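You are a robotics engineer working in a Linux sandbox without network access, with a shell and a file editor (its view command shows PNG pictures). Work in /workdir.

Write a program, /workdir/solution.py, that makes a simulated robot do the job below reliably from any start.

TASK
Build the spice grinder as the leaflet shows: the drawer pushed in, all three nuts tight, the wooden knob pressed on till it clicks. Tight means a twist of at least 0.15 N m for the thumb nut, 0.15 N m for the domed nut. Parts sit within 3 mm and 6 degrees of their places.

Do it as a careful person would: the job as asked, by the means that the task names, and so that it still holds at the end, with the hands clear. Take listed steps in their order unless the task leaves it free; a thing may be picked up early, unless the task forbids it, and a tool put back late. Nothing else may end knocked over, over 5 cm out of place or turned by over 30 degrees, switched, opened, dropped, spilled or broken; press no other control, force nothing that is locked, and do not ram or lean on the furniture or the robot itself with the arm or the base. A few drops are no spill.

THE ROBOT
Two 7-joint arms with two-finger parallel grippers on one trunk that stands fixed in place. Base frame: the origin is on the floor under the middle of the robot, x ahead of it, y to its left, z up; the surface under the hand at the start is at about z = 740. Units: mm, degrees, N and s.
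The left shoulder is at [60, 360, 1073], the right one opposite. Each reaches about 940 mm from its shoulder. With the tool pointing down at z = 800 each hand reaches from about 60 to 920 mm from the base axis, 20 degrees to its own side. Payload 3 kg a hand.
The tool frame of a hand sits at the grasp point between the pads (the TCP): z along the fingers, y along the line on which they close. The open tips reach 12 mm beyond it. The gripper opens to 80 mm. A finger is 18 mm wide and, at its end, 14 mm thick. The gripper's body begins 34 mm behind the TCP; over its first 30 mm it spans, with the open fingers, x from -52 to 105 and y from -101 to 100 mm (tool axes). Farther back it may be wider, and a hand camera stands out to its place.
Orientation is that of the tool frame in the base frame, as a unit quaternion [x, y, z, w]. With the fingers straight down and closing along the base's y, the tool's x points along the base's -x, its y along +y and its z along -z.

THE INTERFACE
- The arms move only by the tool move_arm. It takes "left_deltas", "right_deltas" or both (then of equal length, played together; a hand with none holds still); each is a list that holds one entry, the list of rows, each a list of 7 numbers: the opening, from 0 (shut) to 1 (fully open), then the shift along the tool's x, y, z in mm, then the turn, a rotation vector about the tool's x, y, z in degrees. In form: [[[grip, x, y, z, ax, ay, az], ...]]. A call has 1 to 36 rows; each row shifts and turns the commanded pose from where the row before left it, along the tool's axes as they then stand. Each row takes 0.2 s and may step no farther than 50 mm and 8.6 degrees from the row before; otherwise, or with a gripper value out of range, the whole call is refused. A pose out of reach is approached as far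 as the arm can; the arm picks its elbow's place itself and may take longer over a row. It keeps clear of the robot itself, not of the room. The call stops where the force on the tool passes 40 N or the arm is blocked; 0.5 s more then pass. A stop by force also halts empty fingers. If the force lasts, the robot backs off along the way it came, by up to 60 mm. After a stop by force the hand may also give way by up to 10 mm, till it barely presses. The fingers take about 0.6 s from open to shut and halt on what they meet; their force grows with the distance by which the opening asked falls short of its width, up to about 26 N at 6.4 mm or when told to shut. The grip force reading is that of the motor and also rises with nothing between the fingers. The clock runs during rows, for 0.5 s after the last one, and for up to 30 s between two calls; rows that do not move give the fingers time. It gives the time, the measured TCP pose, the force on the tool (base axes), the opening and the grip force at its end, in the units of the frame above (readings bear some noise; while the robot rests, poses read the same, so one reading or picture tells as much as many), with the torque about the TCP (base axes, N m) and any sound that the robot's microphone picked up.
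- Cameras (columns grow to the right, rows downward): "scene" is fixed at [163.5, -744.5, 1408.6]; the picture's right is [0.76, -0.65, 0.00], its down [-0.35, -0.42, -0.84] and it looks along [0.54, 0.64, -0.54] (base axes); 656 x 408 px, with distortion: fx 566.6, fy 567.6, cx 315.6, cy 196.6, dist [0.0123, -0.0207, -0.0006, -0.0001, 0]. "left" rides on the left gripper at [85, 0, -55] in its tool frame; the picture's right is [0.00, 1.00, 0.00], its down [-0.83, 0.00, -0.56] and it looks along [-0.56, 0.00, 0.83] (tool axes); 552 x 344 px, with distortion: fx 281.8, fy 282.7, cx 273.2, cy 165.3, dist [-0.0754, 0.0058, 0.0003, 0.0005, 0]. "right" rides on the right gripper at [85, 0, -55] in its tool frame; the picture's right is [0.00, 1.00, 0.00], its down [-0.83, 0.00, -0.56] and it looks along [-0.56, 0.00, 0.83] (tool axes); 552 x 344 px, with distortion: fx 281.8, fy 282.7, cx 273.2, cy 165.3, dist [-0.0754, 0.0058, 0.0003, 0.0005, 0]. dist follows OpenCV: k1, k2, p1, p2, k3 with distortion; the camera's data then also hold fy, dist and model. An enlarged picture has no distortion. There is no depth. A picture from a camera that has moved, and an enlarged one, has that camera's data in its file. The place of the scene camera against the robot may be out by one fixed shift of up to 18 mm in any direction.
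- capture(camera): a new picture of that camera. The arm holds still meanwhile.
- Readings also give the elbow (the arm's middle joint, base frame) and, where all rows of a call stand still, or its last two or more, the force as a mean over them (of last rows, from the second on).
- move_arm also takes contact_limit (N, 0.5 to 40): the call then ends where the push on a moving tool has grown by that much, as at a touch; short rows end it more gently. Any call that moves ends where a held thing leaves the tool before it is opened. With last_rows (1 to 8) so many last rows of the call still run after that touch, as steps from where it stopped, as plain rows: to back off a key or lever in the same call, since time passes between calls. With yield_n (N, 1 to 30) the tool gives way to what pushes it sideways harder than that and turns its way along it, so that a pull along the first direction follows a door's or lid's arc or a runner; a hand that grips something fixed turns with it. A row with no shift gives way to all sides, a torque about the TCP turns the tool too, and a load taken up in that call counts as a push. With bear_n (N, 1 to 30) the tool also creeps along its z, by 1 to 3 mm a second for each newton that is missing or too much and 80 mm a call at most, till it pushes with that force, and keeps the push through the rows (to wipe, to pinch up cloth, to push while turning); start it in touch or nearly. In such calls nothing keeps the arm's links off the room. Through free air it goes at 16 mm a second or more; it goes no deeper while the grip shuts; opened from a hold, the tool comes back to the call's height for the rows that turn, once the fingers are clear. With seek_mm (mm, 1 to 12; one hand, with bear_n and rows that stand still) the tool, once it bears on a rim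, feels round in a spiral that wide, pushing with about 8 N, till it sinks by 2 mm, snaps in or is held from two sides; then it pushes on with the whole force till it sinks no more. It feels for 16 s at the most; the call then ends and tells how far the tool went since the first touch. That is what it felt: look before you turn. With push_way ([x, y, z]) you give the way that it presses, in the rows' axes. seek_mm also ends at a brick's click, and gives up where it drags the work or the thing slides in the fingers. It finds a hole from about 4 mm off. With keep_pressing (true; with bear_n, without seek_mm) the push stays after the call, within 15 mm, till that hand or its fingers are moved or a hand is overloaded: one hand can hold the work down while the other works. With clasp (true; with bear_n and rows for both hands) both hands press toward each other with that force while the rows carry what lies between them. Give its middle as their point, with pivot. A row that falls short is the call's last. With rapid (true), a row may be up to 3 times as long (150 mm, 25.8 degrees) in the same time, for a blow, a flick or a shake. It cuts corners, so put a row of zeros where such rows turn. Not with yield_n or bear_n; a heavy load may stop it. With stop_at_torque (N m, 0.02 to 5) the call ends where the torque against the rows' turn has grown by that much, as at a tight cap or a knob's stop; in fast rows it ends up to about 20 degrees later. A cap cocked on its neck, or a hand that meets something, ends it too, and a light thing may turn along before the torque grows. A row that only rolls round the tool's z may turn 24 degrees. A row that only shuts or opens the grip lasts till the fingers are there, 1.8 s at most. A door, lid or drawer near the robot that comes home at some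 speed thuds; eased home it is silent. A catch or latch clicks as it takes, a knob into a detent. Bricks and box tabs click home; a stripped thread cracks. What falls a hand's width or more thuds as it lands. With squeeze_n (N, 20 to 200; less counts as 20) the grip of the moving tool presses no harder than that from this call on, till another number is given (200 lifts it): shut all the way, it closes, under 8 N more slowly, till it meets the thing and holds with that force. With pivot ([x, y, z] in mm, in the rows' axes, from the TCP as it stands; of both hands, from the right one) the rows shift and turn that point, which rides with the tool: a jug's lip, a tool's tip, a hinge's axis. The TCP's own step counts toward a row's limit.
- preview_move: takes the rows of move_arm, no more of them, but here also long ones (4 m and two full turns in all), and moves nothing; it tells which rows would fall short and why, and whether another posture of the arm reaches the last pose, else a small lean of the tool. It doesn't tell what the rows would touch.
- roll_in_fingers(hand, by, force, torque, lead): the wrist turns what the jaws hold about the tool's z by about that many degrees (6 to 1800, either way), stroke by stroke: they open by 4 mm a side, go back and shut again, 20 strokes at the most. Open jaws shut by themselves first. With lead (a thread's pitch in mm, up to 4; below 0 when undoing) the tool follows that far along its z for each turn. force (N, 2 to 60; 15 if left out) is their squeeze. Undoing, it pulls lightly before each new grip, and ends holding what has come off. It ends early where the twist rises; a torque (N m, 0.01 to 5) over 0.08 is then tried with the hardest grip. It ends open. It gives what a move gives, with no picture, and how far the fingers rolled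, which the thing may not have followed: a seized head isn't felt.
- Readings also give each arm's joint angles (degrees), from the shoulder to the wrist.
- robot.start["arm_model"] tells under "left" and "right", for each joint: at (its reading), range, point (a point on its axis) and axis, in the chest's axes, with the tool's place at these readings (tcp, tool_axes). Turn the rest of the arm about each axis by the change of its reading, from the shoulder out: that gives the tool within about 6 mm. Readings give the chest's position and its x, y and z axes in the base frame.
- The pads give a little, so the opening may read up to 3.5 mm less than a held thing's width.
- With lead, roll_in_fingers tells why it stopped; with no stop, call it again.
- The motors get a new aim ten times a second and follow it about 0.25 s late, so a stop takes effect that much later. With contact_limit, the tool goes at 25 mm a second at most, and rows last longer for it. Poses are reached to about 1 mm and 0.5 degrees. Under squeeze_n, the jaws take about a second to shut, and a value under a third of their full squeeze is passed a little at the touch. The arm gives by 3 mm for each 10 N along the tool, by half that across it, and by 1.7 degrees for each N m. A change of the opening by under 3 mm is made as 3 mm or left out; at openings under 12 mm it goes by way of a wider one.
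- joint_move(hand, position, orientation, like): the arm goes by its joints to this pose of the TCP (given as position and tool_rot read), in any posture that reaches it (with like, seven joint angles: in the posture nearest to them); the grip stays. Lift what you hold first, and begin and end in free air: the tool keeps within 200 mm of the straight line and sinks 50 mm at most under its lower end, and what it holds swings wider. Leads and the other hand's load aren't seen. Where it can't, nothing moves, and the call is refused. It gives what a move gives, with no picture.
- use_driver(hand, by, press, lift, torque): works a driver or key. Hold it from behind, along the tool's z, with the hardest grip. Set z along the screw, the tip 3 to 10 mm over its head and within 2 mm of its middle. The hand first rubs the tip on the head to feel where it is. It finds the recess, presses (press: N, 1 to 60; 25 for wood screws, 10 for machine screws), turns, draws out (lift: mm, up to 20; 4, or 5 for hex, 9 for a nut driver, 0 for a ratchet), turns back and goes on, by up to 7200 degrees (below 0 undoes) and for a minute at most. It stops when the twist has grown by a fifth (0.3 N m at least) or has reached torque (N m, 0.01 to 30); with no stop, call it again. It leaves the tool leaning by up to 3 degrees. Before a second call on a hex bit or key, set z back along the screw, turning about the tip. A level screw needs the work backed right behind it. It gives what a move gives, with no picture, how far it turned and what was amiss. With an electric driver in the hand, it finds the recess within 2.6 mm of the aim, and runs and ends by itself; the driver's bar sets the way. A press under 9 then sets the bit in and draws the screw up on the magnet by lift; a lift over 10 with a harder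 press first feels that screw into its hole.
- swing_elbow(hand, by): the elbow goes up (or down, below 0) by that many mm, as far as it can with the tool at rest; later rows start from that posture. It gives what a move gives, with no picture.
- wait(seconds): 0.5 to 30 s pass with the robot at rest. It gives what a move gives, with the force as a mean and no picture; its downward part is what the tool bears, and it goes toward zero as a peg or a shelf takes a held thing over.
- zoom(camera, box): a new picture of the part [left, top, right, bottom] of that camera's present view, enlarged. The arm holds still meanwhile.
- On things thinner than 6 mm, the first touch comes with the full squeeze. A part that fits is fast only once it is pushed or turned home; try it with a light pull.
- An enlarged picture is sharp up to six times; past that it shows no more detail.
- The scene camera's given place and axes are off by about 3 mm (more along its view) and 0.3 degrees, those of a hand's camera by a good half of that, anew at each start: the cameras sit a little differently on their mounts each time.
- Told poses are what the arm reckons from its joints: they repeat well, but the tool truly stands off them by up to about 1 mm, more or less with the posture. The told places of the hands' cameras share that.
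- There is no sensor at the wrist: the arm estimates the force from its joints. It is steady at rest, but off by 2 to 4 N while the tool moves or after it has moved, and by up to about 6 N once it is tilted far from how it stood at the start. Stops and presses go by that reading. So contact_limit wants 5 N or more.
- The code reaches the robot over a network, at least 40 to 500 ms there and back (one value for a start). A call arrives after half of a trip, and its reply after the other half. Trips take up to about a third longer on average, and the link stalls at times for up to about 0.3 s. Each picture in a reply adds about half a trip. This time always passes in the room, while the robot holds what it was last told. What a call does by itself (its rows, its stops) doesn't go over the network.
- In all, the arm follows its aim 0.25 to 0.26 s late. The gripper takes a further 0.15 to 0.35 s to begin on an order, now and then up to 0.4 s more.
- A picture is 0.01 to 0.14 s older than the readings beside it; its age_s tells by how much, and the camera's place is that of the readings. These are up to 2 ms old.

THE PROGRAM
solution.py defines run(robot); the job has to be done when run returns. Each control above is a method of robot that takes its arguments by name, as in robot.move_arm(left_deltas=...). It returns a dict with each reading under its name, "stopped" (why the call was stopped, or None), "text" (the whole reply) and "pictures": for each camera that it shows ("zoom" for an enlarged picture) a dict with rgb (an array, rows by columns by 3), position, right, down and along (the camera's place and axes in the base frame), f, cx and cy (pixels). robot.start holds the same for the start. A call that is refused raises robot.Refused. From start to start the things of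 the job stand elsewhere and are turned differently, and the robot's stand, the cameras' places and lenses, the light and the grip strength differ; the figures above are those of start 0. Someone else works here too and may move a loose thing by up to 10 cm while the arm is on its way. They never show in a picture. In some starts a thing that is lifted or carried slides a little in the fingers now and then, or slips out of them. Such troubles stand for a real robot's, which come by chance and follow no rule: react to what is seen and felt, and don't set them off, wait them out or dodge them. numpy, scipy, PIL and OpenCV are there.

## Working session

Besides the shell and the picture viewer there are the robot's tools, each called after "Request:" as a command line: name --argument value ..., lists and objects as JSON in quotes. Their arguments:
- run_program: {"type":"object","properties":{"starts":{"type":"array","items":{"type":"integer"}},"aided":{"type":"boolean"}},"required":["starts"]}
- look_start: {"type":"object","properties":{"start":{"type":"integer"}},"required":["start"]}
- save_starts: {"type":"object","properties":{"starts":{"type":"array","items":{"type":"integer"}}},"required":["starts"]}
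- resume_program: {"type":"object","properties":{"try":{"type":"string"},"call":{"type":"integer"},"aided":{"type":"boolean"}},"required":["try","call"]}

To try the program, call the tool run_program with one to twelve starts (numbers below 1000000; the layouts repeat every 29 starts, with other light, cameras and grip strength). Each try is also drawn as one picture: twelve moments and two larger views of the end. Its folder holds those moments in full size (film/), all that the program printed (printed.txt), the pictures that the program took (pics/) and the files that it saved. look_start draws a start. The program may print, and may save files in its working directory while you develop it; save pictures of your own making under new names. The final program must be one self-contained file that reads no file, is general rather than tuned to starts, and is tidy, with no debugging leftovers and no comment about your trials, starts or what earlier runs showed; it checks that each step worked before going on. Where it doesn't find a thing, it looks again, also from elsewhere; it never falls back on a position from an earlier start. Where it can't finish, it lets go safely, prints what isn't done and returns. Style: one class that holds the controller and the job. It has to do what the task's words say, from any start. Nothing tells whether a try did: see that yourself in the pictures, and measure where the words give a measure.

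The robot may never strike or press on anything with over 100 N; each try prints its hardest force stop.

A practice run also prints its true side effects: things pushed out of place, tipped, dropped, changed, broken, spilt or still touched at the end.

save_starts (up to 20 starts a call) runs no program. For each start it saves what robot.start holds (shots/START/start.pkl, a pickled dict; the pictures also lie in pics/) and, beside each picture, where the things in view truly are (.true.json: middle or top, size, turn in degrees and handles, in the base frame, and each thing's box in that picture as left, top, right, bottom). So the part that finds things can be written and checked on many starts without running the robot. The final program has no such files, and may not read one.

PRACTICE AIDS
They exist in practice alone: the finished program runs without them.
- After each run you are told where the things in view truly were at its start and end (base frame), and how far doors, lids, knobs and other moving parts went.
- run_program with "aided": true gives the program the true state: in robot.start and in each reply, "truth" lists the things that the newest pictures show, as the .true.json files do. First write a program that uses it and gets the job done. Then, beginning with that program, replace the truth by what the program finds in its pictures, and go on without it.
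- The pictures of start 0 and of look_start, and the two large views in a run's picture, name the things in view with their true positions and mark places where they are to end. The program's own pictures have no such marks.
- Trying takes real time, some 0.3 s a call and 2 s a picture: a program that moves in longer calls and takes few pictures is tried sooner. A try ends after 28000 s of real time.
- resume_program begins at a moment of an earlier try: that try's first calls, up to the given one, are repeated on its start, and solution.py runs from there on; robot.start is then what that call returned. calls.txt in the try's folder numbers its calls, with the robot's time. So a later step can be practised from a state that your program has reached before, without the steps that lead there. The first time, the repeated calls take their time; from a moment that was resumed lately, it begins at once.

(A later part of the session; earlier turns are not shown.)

```bash
cd /workdir && wc -l src/*.py && cat src/10_geometry.py src/20_parts.py src/25_holds.py
```

```text
   209 src/10_geometry.py
    87 src/20_parts.py
   146 src/25_holds.py
   119 src/30_edges.py
   164 src/40_search.py
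   161 src/50_arm.py
   488 src/60_robot.py
   746 src/70_job.py
  2120 total
"""Build the spice grinder of the leaflet with two arms and their hand cameras.

Every part is a few blocks and turned shapes. The same models serve to find a
part by its colours, to measure its pose by its edges, and to keep the hands
clear of it. Poses are 4 x 4 matrices; lengths are in mm, angles in degrees.
"""

import contextlib
import functools
import itertools
import re

import cv2
import numpy as np
from numpy.linalg import inv, norm
from scipy import ndimage
from scipy.spatial import cKDTree
from scipy.spatial.transform import Rotation

TABLE_Z = 740.0
UP = np.array([0.0, 0.0, 1.0])
HANDS = ("left", "right")
ROUNDING = 0.28  # how far inside its corner a box's rounded edge shows


# ---------------------------------------------------------------- poses

def shift(x=0.0, y=0.0, z=0.0):
    pose = np.eye(4)
    pose[:3, 3] = x, y, z
    return pose


def turn(x=0.0, y=0.0, z=0.0):
    """The pose turned by a rotation vector."""
    pose = np.eye(4)
    pose[:3, :3] = Rotation.from_rotvec([x, y, z], degrees=True).as_matrix()
    return pose


def carry(pose, points):
    return np.asarray(points, float) @ pose[:3, :3].T + pose[:3, 3]


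def rotation_of(pose):
    return Rotation.from_matrix(pose[:3, :3]).as_rotvec(degrees=True)


def yaw_of(pose):
    return np.degrees(np.arctan2(pose[1, 0] - pose[0, 1], pose[0, 0] + pose[1, 1]))


def tilt_of(pose):
    return np.degrees(np.arccos(np.clip(pose[2, 2], -1, 1)))


def wrap(angle):
    return (angle + 180.0) % 360.0 - 180.0


def on_table(x, y, yaw=0.0):
    return shift(x, y, TABLE_Z) @ turn(z=yaw)


def levelled(pose):
    return shift(*pose[:3, 3]) @ turn(z=yaw_of(pose))


def raised(pose, height):
    return shift(z=height) @ pose


DOWN = turn(y=180)


# ---------------------------------------------------------------- solids

def block(colour, x, y, z, holes=(), frame=np.eye(4)):
    """A box; each extent is a (low, high) pair or a half width."""
    low, high = np.array([(-e, e) if np.isscalar(e) else e for e in (x, y, z)], float).T
    if colour:
        low, high = low + (ROUNDING, ROUNDING, 0), high - ROUNDING
    return dict(colour=colour, frame=frame, low=low, high=high, profile=None, holes=holes)


def turned(colour, profile, holes=(), frame=np.eye(4)):
    """A body of revolution about z, from (radius, height) pairs."""
    profile = np.array(profile, float)
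    radius = profile[:, 0].max()
    solid = block(None, radius, radius, (profile[0, 1], profile[-1, 1]), holes, frame)
    return dict(solid, colour=colour, profile=profile)


def wire(lines):
    """Straight edges with no body between them."""
    lines = np.array(lines, float)
    return dict(block(None, 0, 0, 0), lines=lines)


def bore(radius, low, high, x=0.0):
    return turned(None, [(radius, low), (radius, high)], frame=shift(x))


def inside(solid, points, depth):
    """Which points, given in the solid's own frame, lie deeper than depth in it."""
    within = np.all((points > solid["low"] + depth) & (points < solid["high"] - depth), axis=-1)
    if solid["profile"] is not None:
        radius, height = solid["profile"].T
        limit = np.interp(points[..., 2], height, radius) - depth
        within &= np.hypot(points[..., 0], points[..., 1]) < limit
    for hole in solid["holes"]:
        within &= ~inside(hole, carry(inv(hole["frame"]), points), -depth)
    return within


def placed(solids, pose):
    return [dict(solid, frame=pose @ solid["frame"]) for solid in solids]


def hidden(points, eye, solids):
    """Which points cannot be seen from the eye."""
    blocked = np.zeros(len(points), bool)
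    for solid in solids:
        back = inv(solid["frame"])
        start = carry(back, points)
        ray = carry(back, eye) - start + 1e-9
        first, second = (solid["low"] - start) / ray, (solid["high"] - start) / ray
        enter = np.maximum(np.minimum(first, second).max(axis=1), 0)
        leave = np.minimum(np.maximum(first, second).min(axis=1), 1)
        hit = np.flatnonzero((leave > enter) & ~blocked)
        along = enter[hit, None] + (leave - enter)[hit, None] * np.linspace(0.01, 0.99, 36)
        samples = start[hit, None] + along[..., None] * ray[hit, None]
        blocked[hit] = inside(solid, samples, 0.15).any(axis=1)
    return blocked


def line_points(start, end, spacing):
    count = max(1, round(norm(end - start) / spacing))
    points = start + np.outer((np.arange(count) + 0.5) / count, end - start)
    return points, np.tile((end - start) / norm(end - start), (count, 1))


def circle_points(radius, height, spacing):
    angle = np.linspace(0, 2 * np.pi, max(8, round(2 * np.pi * radius / spacing)), endpoint=False)
    cos, sin = np.cos(angle), np.sin(angle)
    return np.c_[radius * cos, radius * sin, height + 0 * cos], np.c_[-sin, cos, 0 * cos]


def solid_edges(solid, eye, spacing):
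    """Lines that may show from the eye, as (points, tangents, is a sharp corner)."""
    lines = []
    if "lines" in solid:
        lines = [(*line_points(a, b, spacing), True) for a, b in solid["lines"]]
    elif solid["profile"] is None:
        corners = np.array(list(itertools.product(*zip(solid["low"], solid["high"]))))
        for a, b in itertools.combinations(corners, 2):
            if np.count_nonzero(a != b) == 1:
                lines.append((*line_points(a, b, spacing), True))
    else:
        profile = solid["profile"]
        steps = np.diff(profile, axis=0)
        slopes = np.degrees(np.r_[0, np.arctan2(steps[:, 1], steps[:, 0]), np.pi])
        for (radius, height), bend in zip(profile, np.abs(np.diff(slopes))):
            lines.append((*circle_points(radius, height, spacing), bend > 40))
        ex, ey, ez = carry(inv(solid["frame"]), eye)
        for (r, z), (dr, dz) in zip(profile, steps):
            cosine = (r + dr / dz * (ez - z)) / np.hypot(ex, ey) if dz else 2.0
            for side in (-1, 1) if abs(cosine) < 1 else ():
                angle = np.arctan2(ey, ex) + side * np.arccos(cosine)
                out = np.array([np.cos(angle), np.sin(angle), 0.0])
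                ends = r * out + z * UP, (r + dr) * out + (z + dz) * UP
                lines.append((*line_points(*ends, spacing), True))
    frame = solid["frame"]
    lines = [(carry(frame, p), t @ frame[:3, :3].T, sharp) for p, t, sharp in lines]
    for hole in placed(solid["holes"], frame):
        lines += solid_edges(hole, eye, spacing)
    return lines


def surface_points(solid, spacing):
    """Points all over a solid, in the frame that it is placed in."""
    if solid["profile"] is None:
        axes = [np.linspace(a, b, int((b - a) / spacing) + 2)
                for a, b in zip(solid["low"], solid["high"])]
        points = np.stack(np.meshgrid(*axes), axis=-1).reshape(-1, 3)
        points = points[np.any((points == solid["low"]) | (points == solid["high"]), axis=1)]
    else:
        outline = np.vstack([[0, solid["low"][2]], solid["profile"], [0, solid["high"][2]]])
        rings = [np.linspace(a, b, int(norm(b - a) / spacing) + 1, endpoint=False)
                 for a, b in zip(outline, outline[1:])]
        points = np.vstack([circle_points(r, z, spacing)[0] for r, z in np.vstack(rings)])
    points = np.vstack([points] + [surface_points(hole, spacing) for hole in solid["holes"]])
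    nudges = np.array(list(itertools.product((-0.4, 0.4), repeat=3)))
    return carry(solid["frame"], points[inside(solid, points + nudges[:, None], 0.0).any(axis=0)])


def distance_to(solid, points):
    """Distance of points, in the solid's own frame, to the box or cylinder round it."""
    x, y, z = np.maximum(solid["low"] - points, points - solid["high"]).T
    if solid["profile"] is not None:
        x, y = np.hypot(*points.T[:2]) - solid["high"][0], z
        z = np.full_like(y, -np.inf)
    outside = np.sqrt(sum(np.maximum(gap, 0) ** 2 for gap in (x, y, z)))
    return outside + np.minimum(np.maximum(x, np.maximum(y, z)), 0)


def corners_of(solids):
    return np.vstack([carry(s["frame"], list(itertools.product(*zip(s["low"], s["high"]))))
                      for s in solids])

# ---------------------------------------------------------------- the parts

THROW = 89.0  # from the shaft to the pin of the crank
POST = [(3, 82), (3, 131), (2.85, 131), (2.85, 146), (2.0, 147)]
THUMB_NUT = [turned("brass", [(7.5, 0), (7.5, 4.8), (11.8, 4.8), (11.8, 14)], [bore(3.2, 0, 14)])]

SOLIDS = {
    "case": [
        block("black", 74, 66, (2, 14)),
        block("dark wood", 62, 58, (14, 72),
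              [block(None, 42.3, (-58, 46), (14, 56.5)), bore(21.3, 70, 72)]),
        block("dark wood", 72, 62, (72, 82), [bore(21.3, 72, 82)]),
        turned("steel", POST, frame=shift(60)),
        turned("steel", POST, frame=shift(-60)),
    ],
    "drawer": [
        block("pale wood", 41.5, (-36, 62), (0, 38), [block(None, 36, (-36, 57), (4, 38))]),
        block("dark wood", 45, (-44, -36), (0, 45)),
        turned("brass", [(4, 44), (4, 53), (8.7, 53), (8.7, 60), (6, 63.5)],
               frame=shift(z=22) @ turn(x=90)),
    ],
    "ring": [
        turned("black", [(19.5, 0), (20, 0.5), (20, 11), (25.25, 11), (26, 11.75), (26, 21.5)],
               [turned(None, [(13.25, 0), (13.25, 11.25), (17.7, 21.5)])]),
    ],
    "shaft": [
        turned("steel", [(12.5, 0), (12.5, 11.5), (5.88, 31.5), (5.88, 80), (4.8, 80), (4.8, 88),
                         (2.85, 89), (2.85, 102), (2.0, 103)]),
    ],
    "hopper": [
        turned("copper", [(30.75, 0), (30.75, 10.75), (48, 42.5)],
               [turned(None, [(26, 0), (26, 11.5), (44.25, 42.5)])]),
    ],
    "bridge": [
        block("black", 70, 14, (0, 8), [bore(9.5, 0, 8), bore(3.5, 0, 8, 60), bore(3.5, 0, 8, -60)]),
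    ],
    "first thumb nut": THUMB_NUT,
    "second thumb nut": THUMB_NUT,
    "bushing": [
        turned("grey", [(8.5, 0), (9, 0.5), (9, 6), (13, 6), (13, 14.5), (12.5, 15)],
               [turned(None, [(6.2, 0), (6.2, 14.5), (6.7, 15)])]),
    ],
    "collar": [
        turned("grey", [(19.9, 0), (19.9, 8.2), (19.4, 9)], [turned(None, [(6.2, 0), (6.2, 8), (7.2, 9)])]),
    ],
    "crank": [
        block("red", 12, 11.1, (0, 8.8), [block(None, 4.45, 4.45, (0, 8.8))]),
        block("red", (11.5, 99.2), 8, (0, 8.25)),
        turned("steel", [(4, 8.25), (4, 23.7), (3, 24.7)], frame=shift(THROW)),
    ],
    "domed nut": [turned("black", [(8, 0), (8, 4.5), (13, 4.5), (13, 14), (10.3, 17.3), (4, 18.8)])],
    "knob": [turned("pale wood", [(11, 0), (11, 15.8), (15, 22.5), (15, 30.8), (9.1, 37)])],
    "rest": [
        block("pale wood", (31, 42), 52, (0, 10)),
        block("pale wood", (-42, -31), 52, (0, 10)),
        block("pale wood", 31, 7, (0, 4)),
    ],
    "leaflet": [block("paper", 210, (0, 2), (0, 305), frame=shift(y=-96) @ turn(x=-30))],
}


def finger_solids(gap):
    fingers = []
    for frame in (shift(y=gap / 2), turn(z=180) @ shift(y=gap / 2)):
        fingers += [block(None, 9, (0, 14), (-9, 12), frame=frame),
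                    block(None, 10, (0, 20), (-18, -9), frame=frame),
                    block(None, 11, (0, 27), (-34, -18), frame=frame)]
    return fingers


PALM = [
    block(None, 19, 101, (-55, -34)),
    block(None, 30, 101, (-103, -55)),
    block(None, (-52, -26), 20, (-83, -47)),
    block(None, (70, 110), 15, (-88, -49)),
    block(None, (30, 72), 10, (-105, -62)),
    block(None, 22, (0, 95), (-150, -103)),
    turned(None, [(50, -270), (50, -103)]),
]

# The outline of an open finger's pad, as the hand's camera sees it.
PAD_OUTLINE = np.array([
    [(8.2, 54.0, 10.5), (8.2, 39.9, 10.0)], [(8.2, 49.8, 9.7), (8.2, 49.9, -4.3)],
    [(8.2, 55.0, 9.8), (8.2, 55.1, -4.4)], [(7.2, 48.9, -4.9), (-8.8, 48.9, -4.8)],
    [(-9.8, 48.8, -4.8), (-9.8, 41.2, -4.6)], [(-9.8, 40.7, -3.7), (-9.8, 40.7, 1.6)]])
OPEN_PADS = [wire(np.vstack([PAD_OUTLINE, PAD_OUTLINE * (1, -1, 1)]))]
# In the case's frame: where each part belongs, and the height at which its underside
# first meets what it goes on.
SEATS = {
    "drawer": (shift(0, -22.3, 14.5), None),
    "ring": (shift(z=70.5), 82),
    "shaft": (shift(z=70), 93),
    "hopper": (shift(z=82), 93),
    "bridge": (shift(z=124), 147),
    "first thumb nut": (shift(60, 0, 132), 147),
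    "second thumb nut": (shift(-60, 0, 132), 147),
    "bushing": (shift(z=126), 173),
    "collar": (shift(z=141), 173),
    "crank": (shift(z=150), 173),
    "domed nut": (shift(z=160), 173),
    "knob": (shift(THROW, 0, 158), 174),
}
# The parts that go on another part than the case, and the point on it to aim for.
GUIDES = {
    "bushing": ("shaft", (0, 0, 90)), "collar": ("shaft", (0, 0, 90)),
    "crank": ("shaft", (0, 0, 90)), "domed nut": ("shaft", (0, 0, 100)),
    "knob": ("crank", (THROW, 0, 24.7)),
}

# Round parts: the height of the grasp point on the axis, the width there, and the
# height of the middle of the band that is gripped.
ROUND_HOLDS = {
    "ring": (25.5, 51.5, 16.5), "shaft": (75, 11, 55), "first thumb nut": (15, 23, 9.4),
    "second thumb nut": (15, 23, 9.4), "bushing": (20, 25.5, 10.5), "collar": (14, 39, 4.5),
    "domed nut": (15, 24.5, 9.2), "knob": (29, 29, 26.5),
}
# The tilts at which round parts come to rest on the table, the usual one first.
TILTS = {
    "ring": (0, 63, 90, 180), "shaft": (0, 84), "hopper": (0, 68, 180),
    "first thumb nut": (0, 48, 90, 180), "second thumb nut": (0, 48, 90, 180),
    "bushing": (0, 56, 90, 180), "collar": (0, 90), "domed nut": (0, 42, 90, 168),
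    "knob": (80, 0, 133, 180),
}
# Parts that line up with jaws which come rolled to one side: the greatest roll, the depth
# along the fingers that it turns about, and by how much each degree lifts and widens the hold.
ROLLS = {
    "case": (24, 0, -0.4, 0.17), "drawer": (12, 4, 0, 0),
    "bridge": (12, 12, -0.03, 0), "crank": (6, 12, 0.4, 0),
}


def is_tipped(pose):
    return tilt_of(pose) > 30


def is_round(name):
    return name in TILTS


def basic_holds(name, tipped):
    """Grasps in a part's frame, as (tool pose, width, whether it serves for fitting)."""
    around, both_ways = range(0, 360, 15), (0, 180)
    if name in ROUND_HOLDS:
        height, width, band = ROUND_HOLDS[name]
        return [(shift(z=band if tipped else height) @ turn(z=a) @ DOWN, width, True) for a in around]
    if name == "hopper":
        return [(turn(z=a) @ shift(0, 42.8, 36.5) @ turn(x=-30.5) @ turn(z=b) @ DOWN, 3.6, True)
                for a in around for b in both_ways]
    if name == "case":
        return [(shift(0, y, 83.3) @ turn(z=a) @ DOWN, 42.8, True)
                for y in (-40.7, 40.7) for a in both_ways]
    if name == "drawer":
        sides = [(shift(x, y, 36) @ turn(z=a) @ DOWN, 5, (y, a) == (-22, 90))
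                 for x in (-38.8, 38.8) for y in (-22, 40) for a in (90, -90)]
        ends = [(shift(0, y, z) @ turn(z=a) @ DOWN, width, False)
                for y, z, width in ((-40, 46, 8), (59.5, 36, 5)) for a in both_ways]
        return sides + ends
    if name == "bridge":
        return [(shift(x, 0, 14.3) @ turn(z=a) @ DOWN, 27.5, abs(x) == 29)
                for x in (-29, 29, 0, -56, 56) for a in both_ways]
    arm = [(shift(x, 0, 13.7) @ turn(z=a) @ DOWN, 15.5 if x else 22, x == 0)
           for x in (0, 24, 46, 68) for a in both_ways]
    return arm + [(shift(THROW, 0, 25) @ turn(z=a) @ DOWN, 8.4, False) for a in around[::2]]


def holds(name, pose, for_fitting):
    """The ways to take a part as it lies. Leaning ones reach farther, and stand it up."""
    lie = turn(z=-yaw_of(pose)) @ shift(*-pose[:2, 3]) @ pose if tilt_of(pose) > 3 else on_table(0, 0)
    return holds_as_it_lies(name, tuple(lie.round(4).flat), for_fitting)


@functools.cache
def holds_as_it_lies(name, lie, for_fitting):
    pose, tips = np.reshape(lie, (4, 4)), finger_solids(0)
    tipped = is_tipped(pose)
    pitches = (0,) if for_fitting else range(-50, 51, 10)
    limit, pivot, lift, widening = (0, 0, 0, 0) if for_fitting or is_round(name) else ROLLS[name]
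    banded = tipped and name in ROUND_HOLDS
    if banded:
        pitches = () if for_fitting else range(-180, 180, 10)
    found = []
    for (basic, width, fits), pitch, roll in itertools.product(
            basic_holds(name, tipped), pitches, range(-limit, limit + 1, 6)):
        grasp, width = basic @ turn(y=pitch) @ shift(z=-4 * banded), width + widening * abs(roll)
        opening, (_, slant, descent, _) = min(80, width + (9 if name == "case" else 17)), (pose @ grasp)[2]
        if for_fitting and (tipped or not fits) or tipped and descent > -0.6 or banded and abs(slant) > 0.13:
            continue
        upright, leaning = lowest(tips, [pose @ basic, pose @ grasp])
        grasp = inv(pose) @ raised(pose @ grasp, max(0, (1.8 if tipped else upright) - leaning))
        taken = raised(grasp, lift * abs(roll)) @ shift(z=pivot) @ turn(x=roll) @ shift(z=-pivot)
        if min(clearances(PALM, [taken], cloud(name)) - 3,
               clearances(finger_solids(opening), [taken], cloud(name))) > 0:
            lean = tilt_of(pose @ grasp @ DOWN) if banded else abs(pitch)
            found.append(dict(grasp=grasp, taken=taken, width=width, opening=opening,
                              cost=lean / 5 + abs(roll) + 4 * (not fits)))
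    return found


def resting(name, tilt):
    """The pose of a part that lies at the origin, tipped over by tilt."""
    return shift(z=-carry(turn(y=tilt), cloud(name))[:, 2].min() if tilt else 0) @ turn(y=tilt)


def grounded(name, pose):
    """A measured pose made level, and set on the table, where it nearly is so."""
    pose = levelled(pose) if tilt_of(pose) < 3 else pose
    bottom = carry(pose, cloud(name))[:, 2].min() if tilt_of(pose) > 1 else pose[2, 3]
    return raised(pose, TABLE_Z - bottom) if bottom < TABLE_Z + 3.5 else pose


def lies(name):
    """The ways in which a thing may lie at the origin, the usual first, each with its turns."""
    if name == "leaflet":
        return [(np.eye(4), range(-114, -65, 3))]
    if is_round(name):
        return [(resting(name, tilt), range(0, 360 if tilt % 180 else 1, 20)) for tilt in TILTS[name]]
    heights = (10, 0) if name == "bridge" else (0,)
    return [(shift(z=z), range(0, 180 if name in ("bridge", "rest") else 360, 8)) for z in heights]


def centred(name, pose, place):
    """A part's pose shifted so that its middle is over a place."""
    points = carry(pose, cloud(name))[:, :2]
    return shift(*place[:2] - (points.min(axis=0) + points.max(axis=0)) / 2) @ pose


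@functools.cache
def cloud(name):
    """Points all over a part, to keep clear of."""
    spacing = {"leaflet": 10, "case": 6, "drawer": 5}.get(name, 3.5)
    return np.vstack([surface_points(solid, spacing) for solid in SOLIDS[name]])
```

```bash
cd /workdir && cat src/30_edges.py src/40_search.py src/50_arm.py
```

```text
# ---------------------------------------------------------------- measuring by edges

def project(view, points):
    """Pixels of points in a view, and whether each lies in the picture."""
    x, y, depth = np.moveaxis(carry(inv(view["camera"]), points), -1, 0)
    x, y = x / np.maximum(depth, 1.0), y / np.maximum(depth, 1.0)
    k1, k2, p1, p2, k3 = view["dist"]
    square = np.minimum(x * x + y * y, 2.0)
    gain = 1 + square * (k1 + square * (k2 + square * k3))
    u = view["cx"] + view["fx"] * (x * gain + 2 * p1 * x * y + p2 * (square + 2 * x * x))
    v = view["cy"] + view["fy"] * (y * gain + 2 * p2 * x * y + p1 * (square + 2 * y * y))
    height, width = view["rgb"].shape[:2]
    shown = (depth > 1) & (u > 2) & (u < width - 3) & (v > 2) & (v < height - 3)
    return np.stack([u, v], axis=-1), shown


def sample(image, pixels):
    return cv2.remap(image, pixels.astype(np.float32), None, cv2.INTER_LINEAR,
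                     borderMode=cv2.BORDER_REPLICATE)


def visible_edges(solids, view, others):
    """Points, tangents and weights of the edges of placed solids that a view shows."""
    eye = view["camera"][:3, 3]
    size = max(np.max(solid["high"] - solid["low"]) for solid in solids)
    lines = [line for solid in solids for line in solid_edges(solid, eye, 0.6 + size / 50)]
    points, tangents = (np.vstack([line[k] for line in lines]) for k in (0, 1))
    sharp = np.concatenate([np.full(len(line[0]), line[2]) for line in lines])
    beyond = points + 0.8 * (points - eye) / norm(points - eye, axis=1)[:, None]
    crease = np.any([inside(s, carry(inv(s["frame"]), beyond), 0.02) for s in solids], axis=0)
    keep = project(view, points)[1] & (sharp | ~crease)
    keep[keep] = ~hidden(points[keep], eye, solids + others + view["hands"])
    return points[keep], tangents[keep], np.where(crease, 0.4, 1.0)[keep]


def edge_evidence(view, points, tangents, reach):
    """Contrast across each model edge, at offsets of up to reach mm to both sides.

    Returns the offsets, the contrast there, and each edge's sideways direction.
    """
    pixels = project(view, points)[0]
    along = project(view, points + 0.1 * tangents)[0] - pixels
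    along /= norm(along, axis=1)[:, None] + 1e-9
    across = along[:, ::-1] * (1, -1)
    moves = np.stack([project(view, points + 0.1 * axis)[0] - pixels for axis in np.eye(3)], 1)
    sideways = np.einsum("nij,nj->ni", moves, across) / 0.1
    scale = norm(sideways, axis=1)
    blur = max(0.7, np.median(scale) * reach / 14)
    image = cv2.GaussianBlur(view["rgb"].astype(np.float32), (0, 0), blur)
    offsets = np.linspace(-reach, reach, 41)
    line = pixels[:, None] + across[:, None] * (scale[:, None] * offsets)[..., None]
    sides = [sum(sample(image, line + (side * across + k * along)[:, None] * blur)
                 for k in (-2, 0, 2)) / 3 for side in (-1, 1)]
    contrast = norm(sides[1] - sides[0], axis=-1) / (norm(sides[0] + sides[1], axis=-1) + 120)
    return offsets, contrast, sideways / scale[:, None]


def contrast_peaks(offsets, contrast):
    """Place and strength (0 to 1) of every local peak; strength 0 elsewhere."""
    before, peak, after = contrast[:, :-2], contrast[:, 1:-1], contrast[:, 2:]
    is_peak = (peak > before) & (peak >= after)
    nudge = 0.5 * (before - after) / np.minimum(before - 2 * peak + after, -1e-9)
    place = offsets[1:-1] + np.clip(nudge, -1, 1) * (offsets[1] - offsets[0])
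    return place, is_peak * peak ** 2 / (peak ** 2 + 0.022 ** 2)


def solve_edges(place, strength, weight, jacobian, spread, drift, width, search):
    """The small move that lays the most model edges on peaks, within a prior spread."""
    step = np.zeros(6)
    if search:
        grid = np.arange(-24, 25) * width / 4
        score = (strength[:, None] * np.exp(-0.5 * ((grid[:, None] - place[:, None]) / width) ** 2))
        score = score.max(axis=2) * weight[:, None]
        draws = np.random.default_rng(0).normal(size=(600, 6)) * spread
        for shrink in (1.0, 0.4, 0.15):
            trials = np.vstack([step, step + draws * shrink])
            cells = np.clip(np.rint(jacobian @ trials.T * 4 / width) + 24, 0, 48).astype(int)
            total = np.take_along_axis(score, cells, axis=1).sum(axis=0) / weight.sum()
            step = trials[np.argmax(total - 0.004 * (((trials + drift) / spread) ** 2).sum(axis=1))]
    for _ in range(8):
        error = place - (jacobian @ step)[:, None]
        belief = strength * np.exp(-0.5 * (error / width) ** 2)
        belief *= (weight / (belief.sum(axis=1) + 0.25))[:, None] * 30 / weight.sum() / width ** 2
        normal = jacobian.T @ (belief.sum(axis=1)[:, None] * jacobian) + np.diag(spread ** -2.0)
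        pull = jacobian.T @ (belief * error).sum(axis=1) - (step + drift) / spread ** 2
        step = step + np.linalg.solve(normal, pull)
    error = place - (jacobian @ step)[:, None]
    return step, (strength * np.exp(-0.5 * (error / width) ** 2)).max(axis=1)


def fit_pose(solids, pose, views, others, spread, reach, axes=np.eye(4)):
    """Refine a pose by the edges in the views; returns it with the share of edges found.

    spread holds the likely shifts and turns along the given axes, and reach is how
    far an edge may be from where the pose puts it.
    """
    spread, axes, drift = np.array(spread, float), axes[:3, :3], np.zeros(6)
    middle = np.mean([carry(s["frame"], (s["low"] + s["high"]) / 2) for s in solids], axis=0)
    distance = min(norm(view["camera"][:3, 3] - pose[:3, 3]) / view["fx"] for view in views)
    finest = max(1.2, 3.6 * distance)
    for stage, span in enumerate(np.geomspace(max(reach, finest), finest, 3)):
        centre, found = carry(pose, middle), []
        for view in views:
            points, tangents, weight = visible_edges(placed(solids, pose), view, others)
            if len(points):
                offsets, contrast, sideways = edge_evidence(view, points, tangents, span)
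                levers = np.radians(np.cross(points - centre, sideways))
                found.append((*contrast_peaks(offsets, contrast), weight,
                              np.hstack([sideways @ axes, levers @ axes])))
        if sum(len(entry[0]) for entry in found) < 25:
            return pose, 0.0
        place, strength, weight, jacobian = (np.concatenate(column) for column in zip(*found))
        step, support = solve_edges(place, strength, weight, jacobian, spread, drift,
                                    span / 6, search=stage == 0)
        drift += step
        pose = shift(*(centre + axes @ step[:3])) @ turn(*(axes @ step[3:])) @ shift(*-centre) @ pose
    return pose, float(np.average(support, weights=weight ** 3))


# ---------------------------------------------------------------- finding by colour

# Mean and spread of log brightness, log red/green and log blue/green, against the table's.
COLOURS = {
    "table": ((-0.15, 0.0, 0.0), (0.7, 0.055, 0.06)),
    "black": ((-1.7, 0.11, 0.14), (0.4, 0.09, 0.1)),
    "grey": ((-0.1, 0.15, 0.1), (0.45, 0.07, 0.07)),
    "brass": ((-0.6, 0.37, -0.8), (0.6, 0.13, 0.25)),
    "copper": ((-0.9, 0.8, -0.48), (0.7, 0.2, 0.2)),
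    "dark wood": ((-1.0, 0.45, -0.08), (0.5, 0.08, 0.09)),
    "pale wood": ((-0.5, 0.33, -0.21), (0.6, 0.07, 0.08)),
    "red": ((-1.1, 1.1, 0.05), (0.6, 0.25, 0.14)),
}
CELL = 2.5
GRID = np.stack(np.meshgrid(np.arange(280, 1200, CELL), np.arange(-680, 680, CELL),
                            indexing="ij"), axis=-1)


def table_colour(views):
    pixels = np.vstack([view["rgb"][::4, ::4].reshape(-1, 3) for view in views]).astype(float)
    green = (pixels[:, 1] > pixels[:, 0]) & (pixels[:, 1] > pixels[:, 2] * 1.04)
    return np.median(pixels[green] if green.any() else pixels, axis=0)


def colour_maps(view):
    """How likely each pixel is to show each material."""
    if "maps" not in view:
        smooth = cv2.GaussianBlur(view["rgb"].astype(np.float32), (0, 0), 0.8)
        red, green, blue = np.moveaxis(np.log((smooth + 8) / (view["table"] + 8)), -1, 0)
        features = np.stack([green, red - green, blue - green], axis=-1)
        odds = {name: np.exp(-0.5 * (((features - mean) / spread) ** 2).sum(axis=-1))
                for name, (mean, spread) in COLOURS.items()}
        total = sum(odds.values()) + 0.01
        maps = {name: value / total for name, value in odds.items()}
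        maps["paper"] = 1 - maps["table"]
        # Polished steel mirrors the table, and shows only by standing out from it.
        ground = cv2.medianBlur(view["rgb"][..., 1].copy(), 2 * round(view["fx"] / 18) + 1)
        contrast = np.abs(np.log((smooth[..., 1] + 8) / (ground + 8.0)))
        maps["steel"] = np.clip(contrast / 0.16, 0, 1) * (maps["table"] + maps["grey"])
        view["maps"] = {name: value.astype(np.float32) for name, value in maps.items()}
    return view["maps"]


def unexplained(view, solids):
    """The pixels of a view that neither the solids nor the hands cover."""
    mask = np.ones(view["rgb"].shape[:2], np.float32)
    for solid in solids + view["hands"]:
        points = surface_points(solid, 4 + np.max(solid["high"] - solid["low"]) / 12)
        points = points[carry(inv(view["camera"]), points)[:, 2] > 20]
        if len(points) > 2:
            pixels = np.clip(project(view, points)[0], -5000, 5000).astype(np.int32)
            hull = cv2.convexHull(pixels)
            cv2.fillConvexPoly(mask, hull, 0)
            cv2.polylines(mask, [hull], True, 0, 4)
    return mask


def layer_maker(views, known):
    """Gives layer(colour, *heights): from -1 to 1, whether the views show that colour there."""
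    masks = [unexplained(view, known) for view in views]
    coarse = cv2.resize(GRID, None, fx=0.25, fy=0.25)

    @functools.cache
    def layer(colour, *heights):
        total, weight = 0.0, 0.3
        for view, mask in zip(views, masks):
            share, seen = 0.0, 1.0
            for height in heights:
                plane = np.dstack([coarse, np.full(coarse.shape[:2], TABLE_Z + height)])
                pixels = cv2.resize(project(view, plane)[0].astype(np.float32), GRID.shape[1::-1])
                share = np.maximum(share, sample(colour_maps(view)[colour], pixels))
                seen = seen * cv2.remap(mask, pixels, None, cv2.INTER_LINEAR)
            total, weight = total + seen * (2 * share - 1), weight + seen
        return total / weight

    return layer


def wall_distance(views):
    """The x at which the table ends ahead of the robot."""
    table = cv2.blur(layer_maker(views, [])("table", 0), (5, 5)) > 0.3
    ends = np.where(table, GRID[..., 0], 0).max(axis=0)
    return np.percentile(ends[(GRID[0, :, 1] > 50) & (GRID[0, :, 1] < 450)], 60)


def colour_probes(solids):
    """Points, in groups of one colour and height, that show of solids from above."""
    groups = {}
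    for solid in solids:
        if solid["colour"] == "steel":
            along = np.linspace(solid["low"][2], solid["high"][2], 21 if len(solids) == 1 else 0)
            points = carry(solid["frame"], np.outer(along, UP))
        else:
            points = surface_points(solid, CELL) - 0.8 * UP
            points = points[inside(solid, carry(inv(solid["frame"]), points), 0.3)] + 0.8 * UP
            points = points[~hidden(points, 1e4 * UP, solids) & (points[:, 2] < 100)]
        step = max(4, round(np.ptp(points[:, 2]) / 8)) if len(points) else 1
        for point in points:
            groups.setdefault((solid["colour"], round(point[2] / step) * step), []).append(point)
    return groups


def template_score(layer, groups, outline, yaw):
    """For every grid cell, how well the probes fit there with bare table round them."""
    half = int(norm(outline[:, :2], axis=1).max() / CELL) + 7

    def cells(points):
        return np.rint(carry(turn(z=yaw), points)[:, :2] / CELL).astype(np.int32) + half

    score, count = 0.0, sum(map(len, groups.values()))
    for (colour, height), points in groups.items():
        kernel = np.zeros((2 * half + 1,) * 2, np.float32)
        np.add.at(kernel, tuple(cells(points).T), 1 / count)
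        score = score + cv2.filter2D(layer(colour, height), -1, kernel)
    outside = np.ones((2 * half + 1,) * 2, np.uint8)
    cv2.fillConvexPoly(outside, cv2.convexHull(cells(outline)[:, ::-1].copy()), 0)
    away = cv2.distanceTransform(outside, cv2.DIST_L2, 3)
    border = ((away > 0.5) & (away < 4)).astype(np.float32)
    top = max(height for _, height in groups)
    return (score + cv2.filter2D(layer("table", 0, top), -1, border / border.sum())) / 2


def candidates(layer, solids, lie, yaws, allowed, count):
    """The likeliest poses of a part that lies in a given way, each with its score."""
    groups = colour_probes(placed(solids, lie))
    outline = np.vstack([surface_points(solid, 5) for solid in placed(solids, lie)])
    outline = outline[outline[:, 2] < 100]
    scores = np.array([template_score(layer, groups, outline, yaw) for yaw in yaws])
    scores[:, ~allowed] = -1
    found = []
    for _ in range(count):
        k, i, j = np.unravel_index(np.argmax(scores), scores.shape)
        found.append((scores[k, i, j], on_table(*GRID[i, j], yaws[k]) @ lie))
        similar = np.abs(wrap(np.array(yaws) - yaws[k])) < 35
        scores[similar, max(i - 6, 0):i + 7, max(j - 6, 0):j + 7] = -1
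    return found


def colour_votes(views, colour, points, solids):
    """How likely each sighting of the points is to be of that colour."""
    votes = [np.zeros(0)]
    for view in views:
        pixels, seen = project(view, points)
        seen[seen] = ~hidden(points[seen], view["camera"][:3, 3], solids + view["hands"])
        if seen.any():
            votes.append(sample(colour_maps(view)[colour], pixels[seen][None])[0])
    return np.concatenate(votes)


def colour_share(solids, pose, views, others):
    """The share of a part's visible surface that has the colour it should have."""
    solids, votes = placed(solids, pose), []
    spacing = 1 + max(np.max(s["high"] - s["low"]) for s in solids) / 20
    for solid in solids:
        if solid["colour"] != "steel" or len(solids) == 1:
            points = surface_points(solid, spacing)
            votes.append(colour_votes(views, solid["colour"], points, solids + others))
    votes = np.concatenate(votes)
    return votes.sum() / (len(votes) + 5)


def main_colour(solids):
    return max(solids, key=lambda solid: np.prod(solid["high"] - solid["low"]))["colour"]

# ---------------------------------------------------------------- reach and paths

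# The arm avoids swinging its elbow, which is the third joint's work.
EASE = np.array([1, 1, 0.25, 1, 1, 1, 1])


def arm_model(start, hand):
    """The joints of an arm, in the base frame."""
    told, chest = start["arm_model"][hand], shift(*start["chest position"])
    chest[:3, :3] = np.transpose(start["chest axes"])
    tool = shift(*told["tcp"])
    tool[:3, :3] = np.transpose(told["tool_axes"])
    return dict(at=np.array(told["at"], float), range=np.array(told["range"], float),
                point=carry(chest, told["point"]), axis=np.array(told["axis"]) @ chest[:3, :3].T,
                tool=chest @ tool)


def arm_posture(arm, joints):
    """Tool rotations and positions, and the joints' points and axes, for rows of angles."""
    rotation, offset = np.tile(np.eye(3), (len(joints), 1, 1)), np.zeros((len(joints), 3))
    points, axes = [], []
    for point, axis, change in zip(arm["point"], arm["axis"], (joints - arm["at"]).T):
        points.append(rotation @ point + offset)
        axes.append(rotation @ axis)
        rotation = rotation @ Rotation.from_rotvec(np.outer(change, axis), degrees=True).as_matrix()
        offset = points[-1] - rotation @ point
    position = rotation @ arm["tool"][:3, 3] + offset
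    return rotation @ arm["tool"][:3, :3], position, np.array(points), np.array(axes)


def forearm_clearance(arm, joints, points):
    """For rows of joint angles, how far the forearm keeps from the points and the table."""
    _, _, places, axes = arm_posture(arm, joints)
    elbow, wrist = places[3], places[4]
    balls = np.array([wrist + share * (elbow - wrist) + side * 65 * axes[5]
                      for share in (0, 0.15, 0.3, 0.5, 0.7) for side in (-1, 0, 1)])
    gaps = cKDTree(points[points[:, 2] > TABLE_Z + 30]).query(balls, distance_upper_bound=100)[0]
    return np.minimum(gaps, balls[..., 2] - TABLE_Z).min(axis=0) - 62


def solve_arm(arm, poses):
    """Joint angles for tool poses with the elbow up, and the room left to the joints' ends."""
    poses = np.array(poses)
    joints, busy = np.tile(arm["at"], (len(poses), 1)), np.arange(len(poses))
    low, high = arm["range"].T.copy()
    low[3], low[4], high[4] = 36.0, -135.0, 135.0
    for count in range(30):
        rotation, position, points, axes = arm_posture(arm, joints[busy])
        jacobian = np.dstack([np.cross(axes, position - points) / 300, axes]).transpose(1, 2, 0)
        twist = Rotation.from_matrix(poses[busy, :3, :3] @ rotation.transpose(0, 2, 1)).as_rotvec()
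        if count < 2:
            joints[:, 6] += np.degrees(np.sum(twist * jacobian[:, 3:, 6], axis=1))
            continue
        error = np.hstack([(poses[busy, :3, 3] - position) / 300, twist])
        off = norm(error, axis=1) > 0.004
        busy, error, jacobian = busy[off], error[off], jacobian[off] * EASE
        if not len(busy):
            break
        normal = jacobian.transpose(0, 2, 1) @ jacobian + 0.003 * np.eye(7)
        step = np.degrees(np.linalg.solve(normal, jacobian.transpose(0, 2, 1) @ error[..., None]))
        joints[busy] += EASE * step[..., 0] / np.maximum(1, np.abs(step).max(axis=1) / 20)
        joints[:, :6] = np.clip(joints[:, :6], low[:6], high[:6])
    middle = (low[6] + high[6]) / 2
    joints[:, 6] = middle + wrap(joints[:, 6] - middle)
    room = np.minimum(joints - low, high - joints).min(axis=1)
    room[busy] = -1.0
    return joints, room


def wrist_sense(arm):
    """Whether the last joint's reading rises (1) or falls (-1) as the tool turns about its z."""
    return np.sign(arm["axis"][6] @ arm["tool"][:3, 2])


def heading_of(pose):
    return yaw_of(pose @ DOWN)


def heading_and_lean(pose):
    heading = heading_of(pose)
    return heading, rotation_of(inv(turn(z=heading) @ DOWN) @ pose)


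def between(start, end, step=45.0, long_way=False, via=()):
    """Poses from after start to end: straight on, turning about the vertical and leaning."""
    (heading, lean), (last_heading, last_lean) = heading_and_lean(start), heading_and_lean(end)
    swing = wrap(last_heading - heading)
    swing -= 360 * np.sign(swing) * long_way
    corners = np.array([start[:3, 3], *via, end[:3, 3]])
    gone = np.r_[0, np.cumsum(norm(np.diff(corners, axis=0), axis=1) + 1e-6)]
    count = int(max(gone[-1] / step, (abs(swing) + norm(last_lean - lean)) / 8)) + 1
    shares = np.arange(1, count + 1) / count
    poses = np.tile(np.eye(4), (count, 1, 1))
    poses[:, :3, 3] = np.transpose([np.interp(shares * gone[-1], gone, axis) for axis in corners.T])
    poses[:, :3, :3] = (Rotation.from_rotvec(np.outer(heading + shares * swing, UP), degrees=True)
                        * Rotation.from_matrix(DOWN[:3, :3])
                        * Rotation.from_rotvec(lean + np.outer(shares, last_lean - lean), degrees=True)
                        ).as_matrix()
    return list(poses)


def at_height(pose, height):
    return raised(pose, height - pose[2, 3])


def map_cells(points):
    cells = np.rint((points[..., :2] - GRID[0, 0]) / CELL).astype(int)
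    return tuple(np.moveaxis(np.clip(cells, 0, np.array(GRID.shape[:2]) - 1), -1, 0))


def height_map(points, margin):
    """For each grid cell, the height that clears the table and all points by a margin."""
    heights = np.full(GRID.shape[:2], TABLE_Z + 5, np.float32)
    np.maximum.at(heights, map_cells(points), points[:, 2])
    size = 2 * round((margin + 5) / CELL) + 1
    return cv2.dilate(heights, cv2.getStructuringElement(cv2.MORPH_ELLIPSE, (size, size))) + margin


def clear_heights(heights, shape, poses):
    """For each tool pose, the height at which the points of a shape pass over a map."""
    poses = np.array(poses)
    points = shape @ poses[:, :3, :3].transpose(0, 2, 1) + poses[:, None, :3, 3] * (1, 1, 0)
    return (heights[map_cells(points)] - points[..., 2]).max(axis=1)


def table_path(start, end, step, angle):
    """Poses on the table from after start to end."""
    way, swing = end[:2, 3] - start[:2, 3], wrap(yaw_of(end) - yaw_of(start))
    count = int(max(norm(way) / step, abs(swing) / angle)) + 1
    return [shift(*f * way) @ levelled(start) @ turn(z=f * swing) for f in np.arange(1, count + 1) / count]


def swept(solids, distance):
    """The room that a hand's solids take up as it comes in along the tool."""
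    return [dict(solid, low=solid["low"] - distance * UP) for solid in solids]


def within(points, corners, margin):
    """The points that lie in the box round some corners."""
    for axis, low, high in zip((2, 1, 0), corners.min(axis=0)[::-1], corners.max(axis=0)[::-1]):
        points = points[(points[:, axis] > low - margin) & (points[:, axis] < high + margin)]
    return points


def clearances(solids, poses, points, enough=16.0):
    """For each tool pose, the least distance between points and solids that ride with it."""
    corners, frames = corners_of(solids), [inv(solid["frame"]) for solid in solids]
    boxes = [carry(pose, corners) for pose in poses]
    points, least = within(points, np.vstack(boxes), enough), np.full(len(poses), enough)
    for k, (pose, box) in enumerate(zip(poses, boxes)):
        near = within(carry(inv(pose), within(points, box, enough)), corners, enough)
        for solid, frame in zip(solids, frames) if len(near) else ():
            least[k] = min(least[k], distance_to(solid, carry(frame, near)).min())
    return least


def lowest(solids, poses):
    """For each pose, the height over the table of the lowest corner of solids."""
    rows = np.array(poses)[:, 2]
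    return (rows[:, :3] @ corners_of(solids).T).min(axis=1) + rows[:, 3] - TABLE_Z
```

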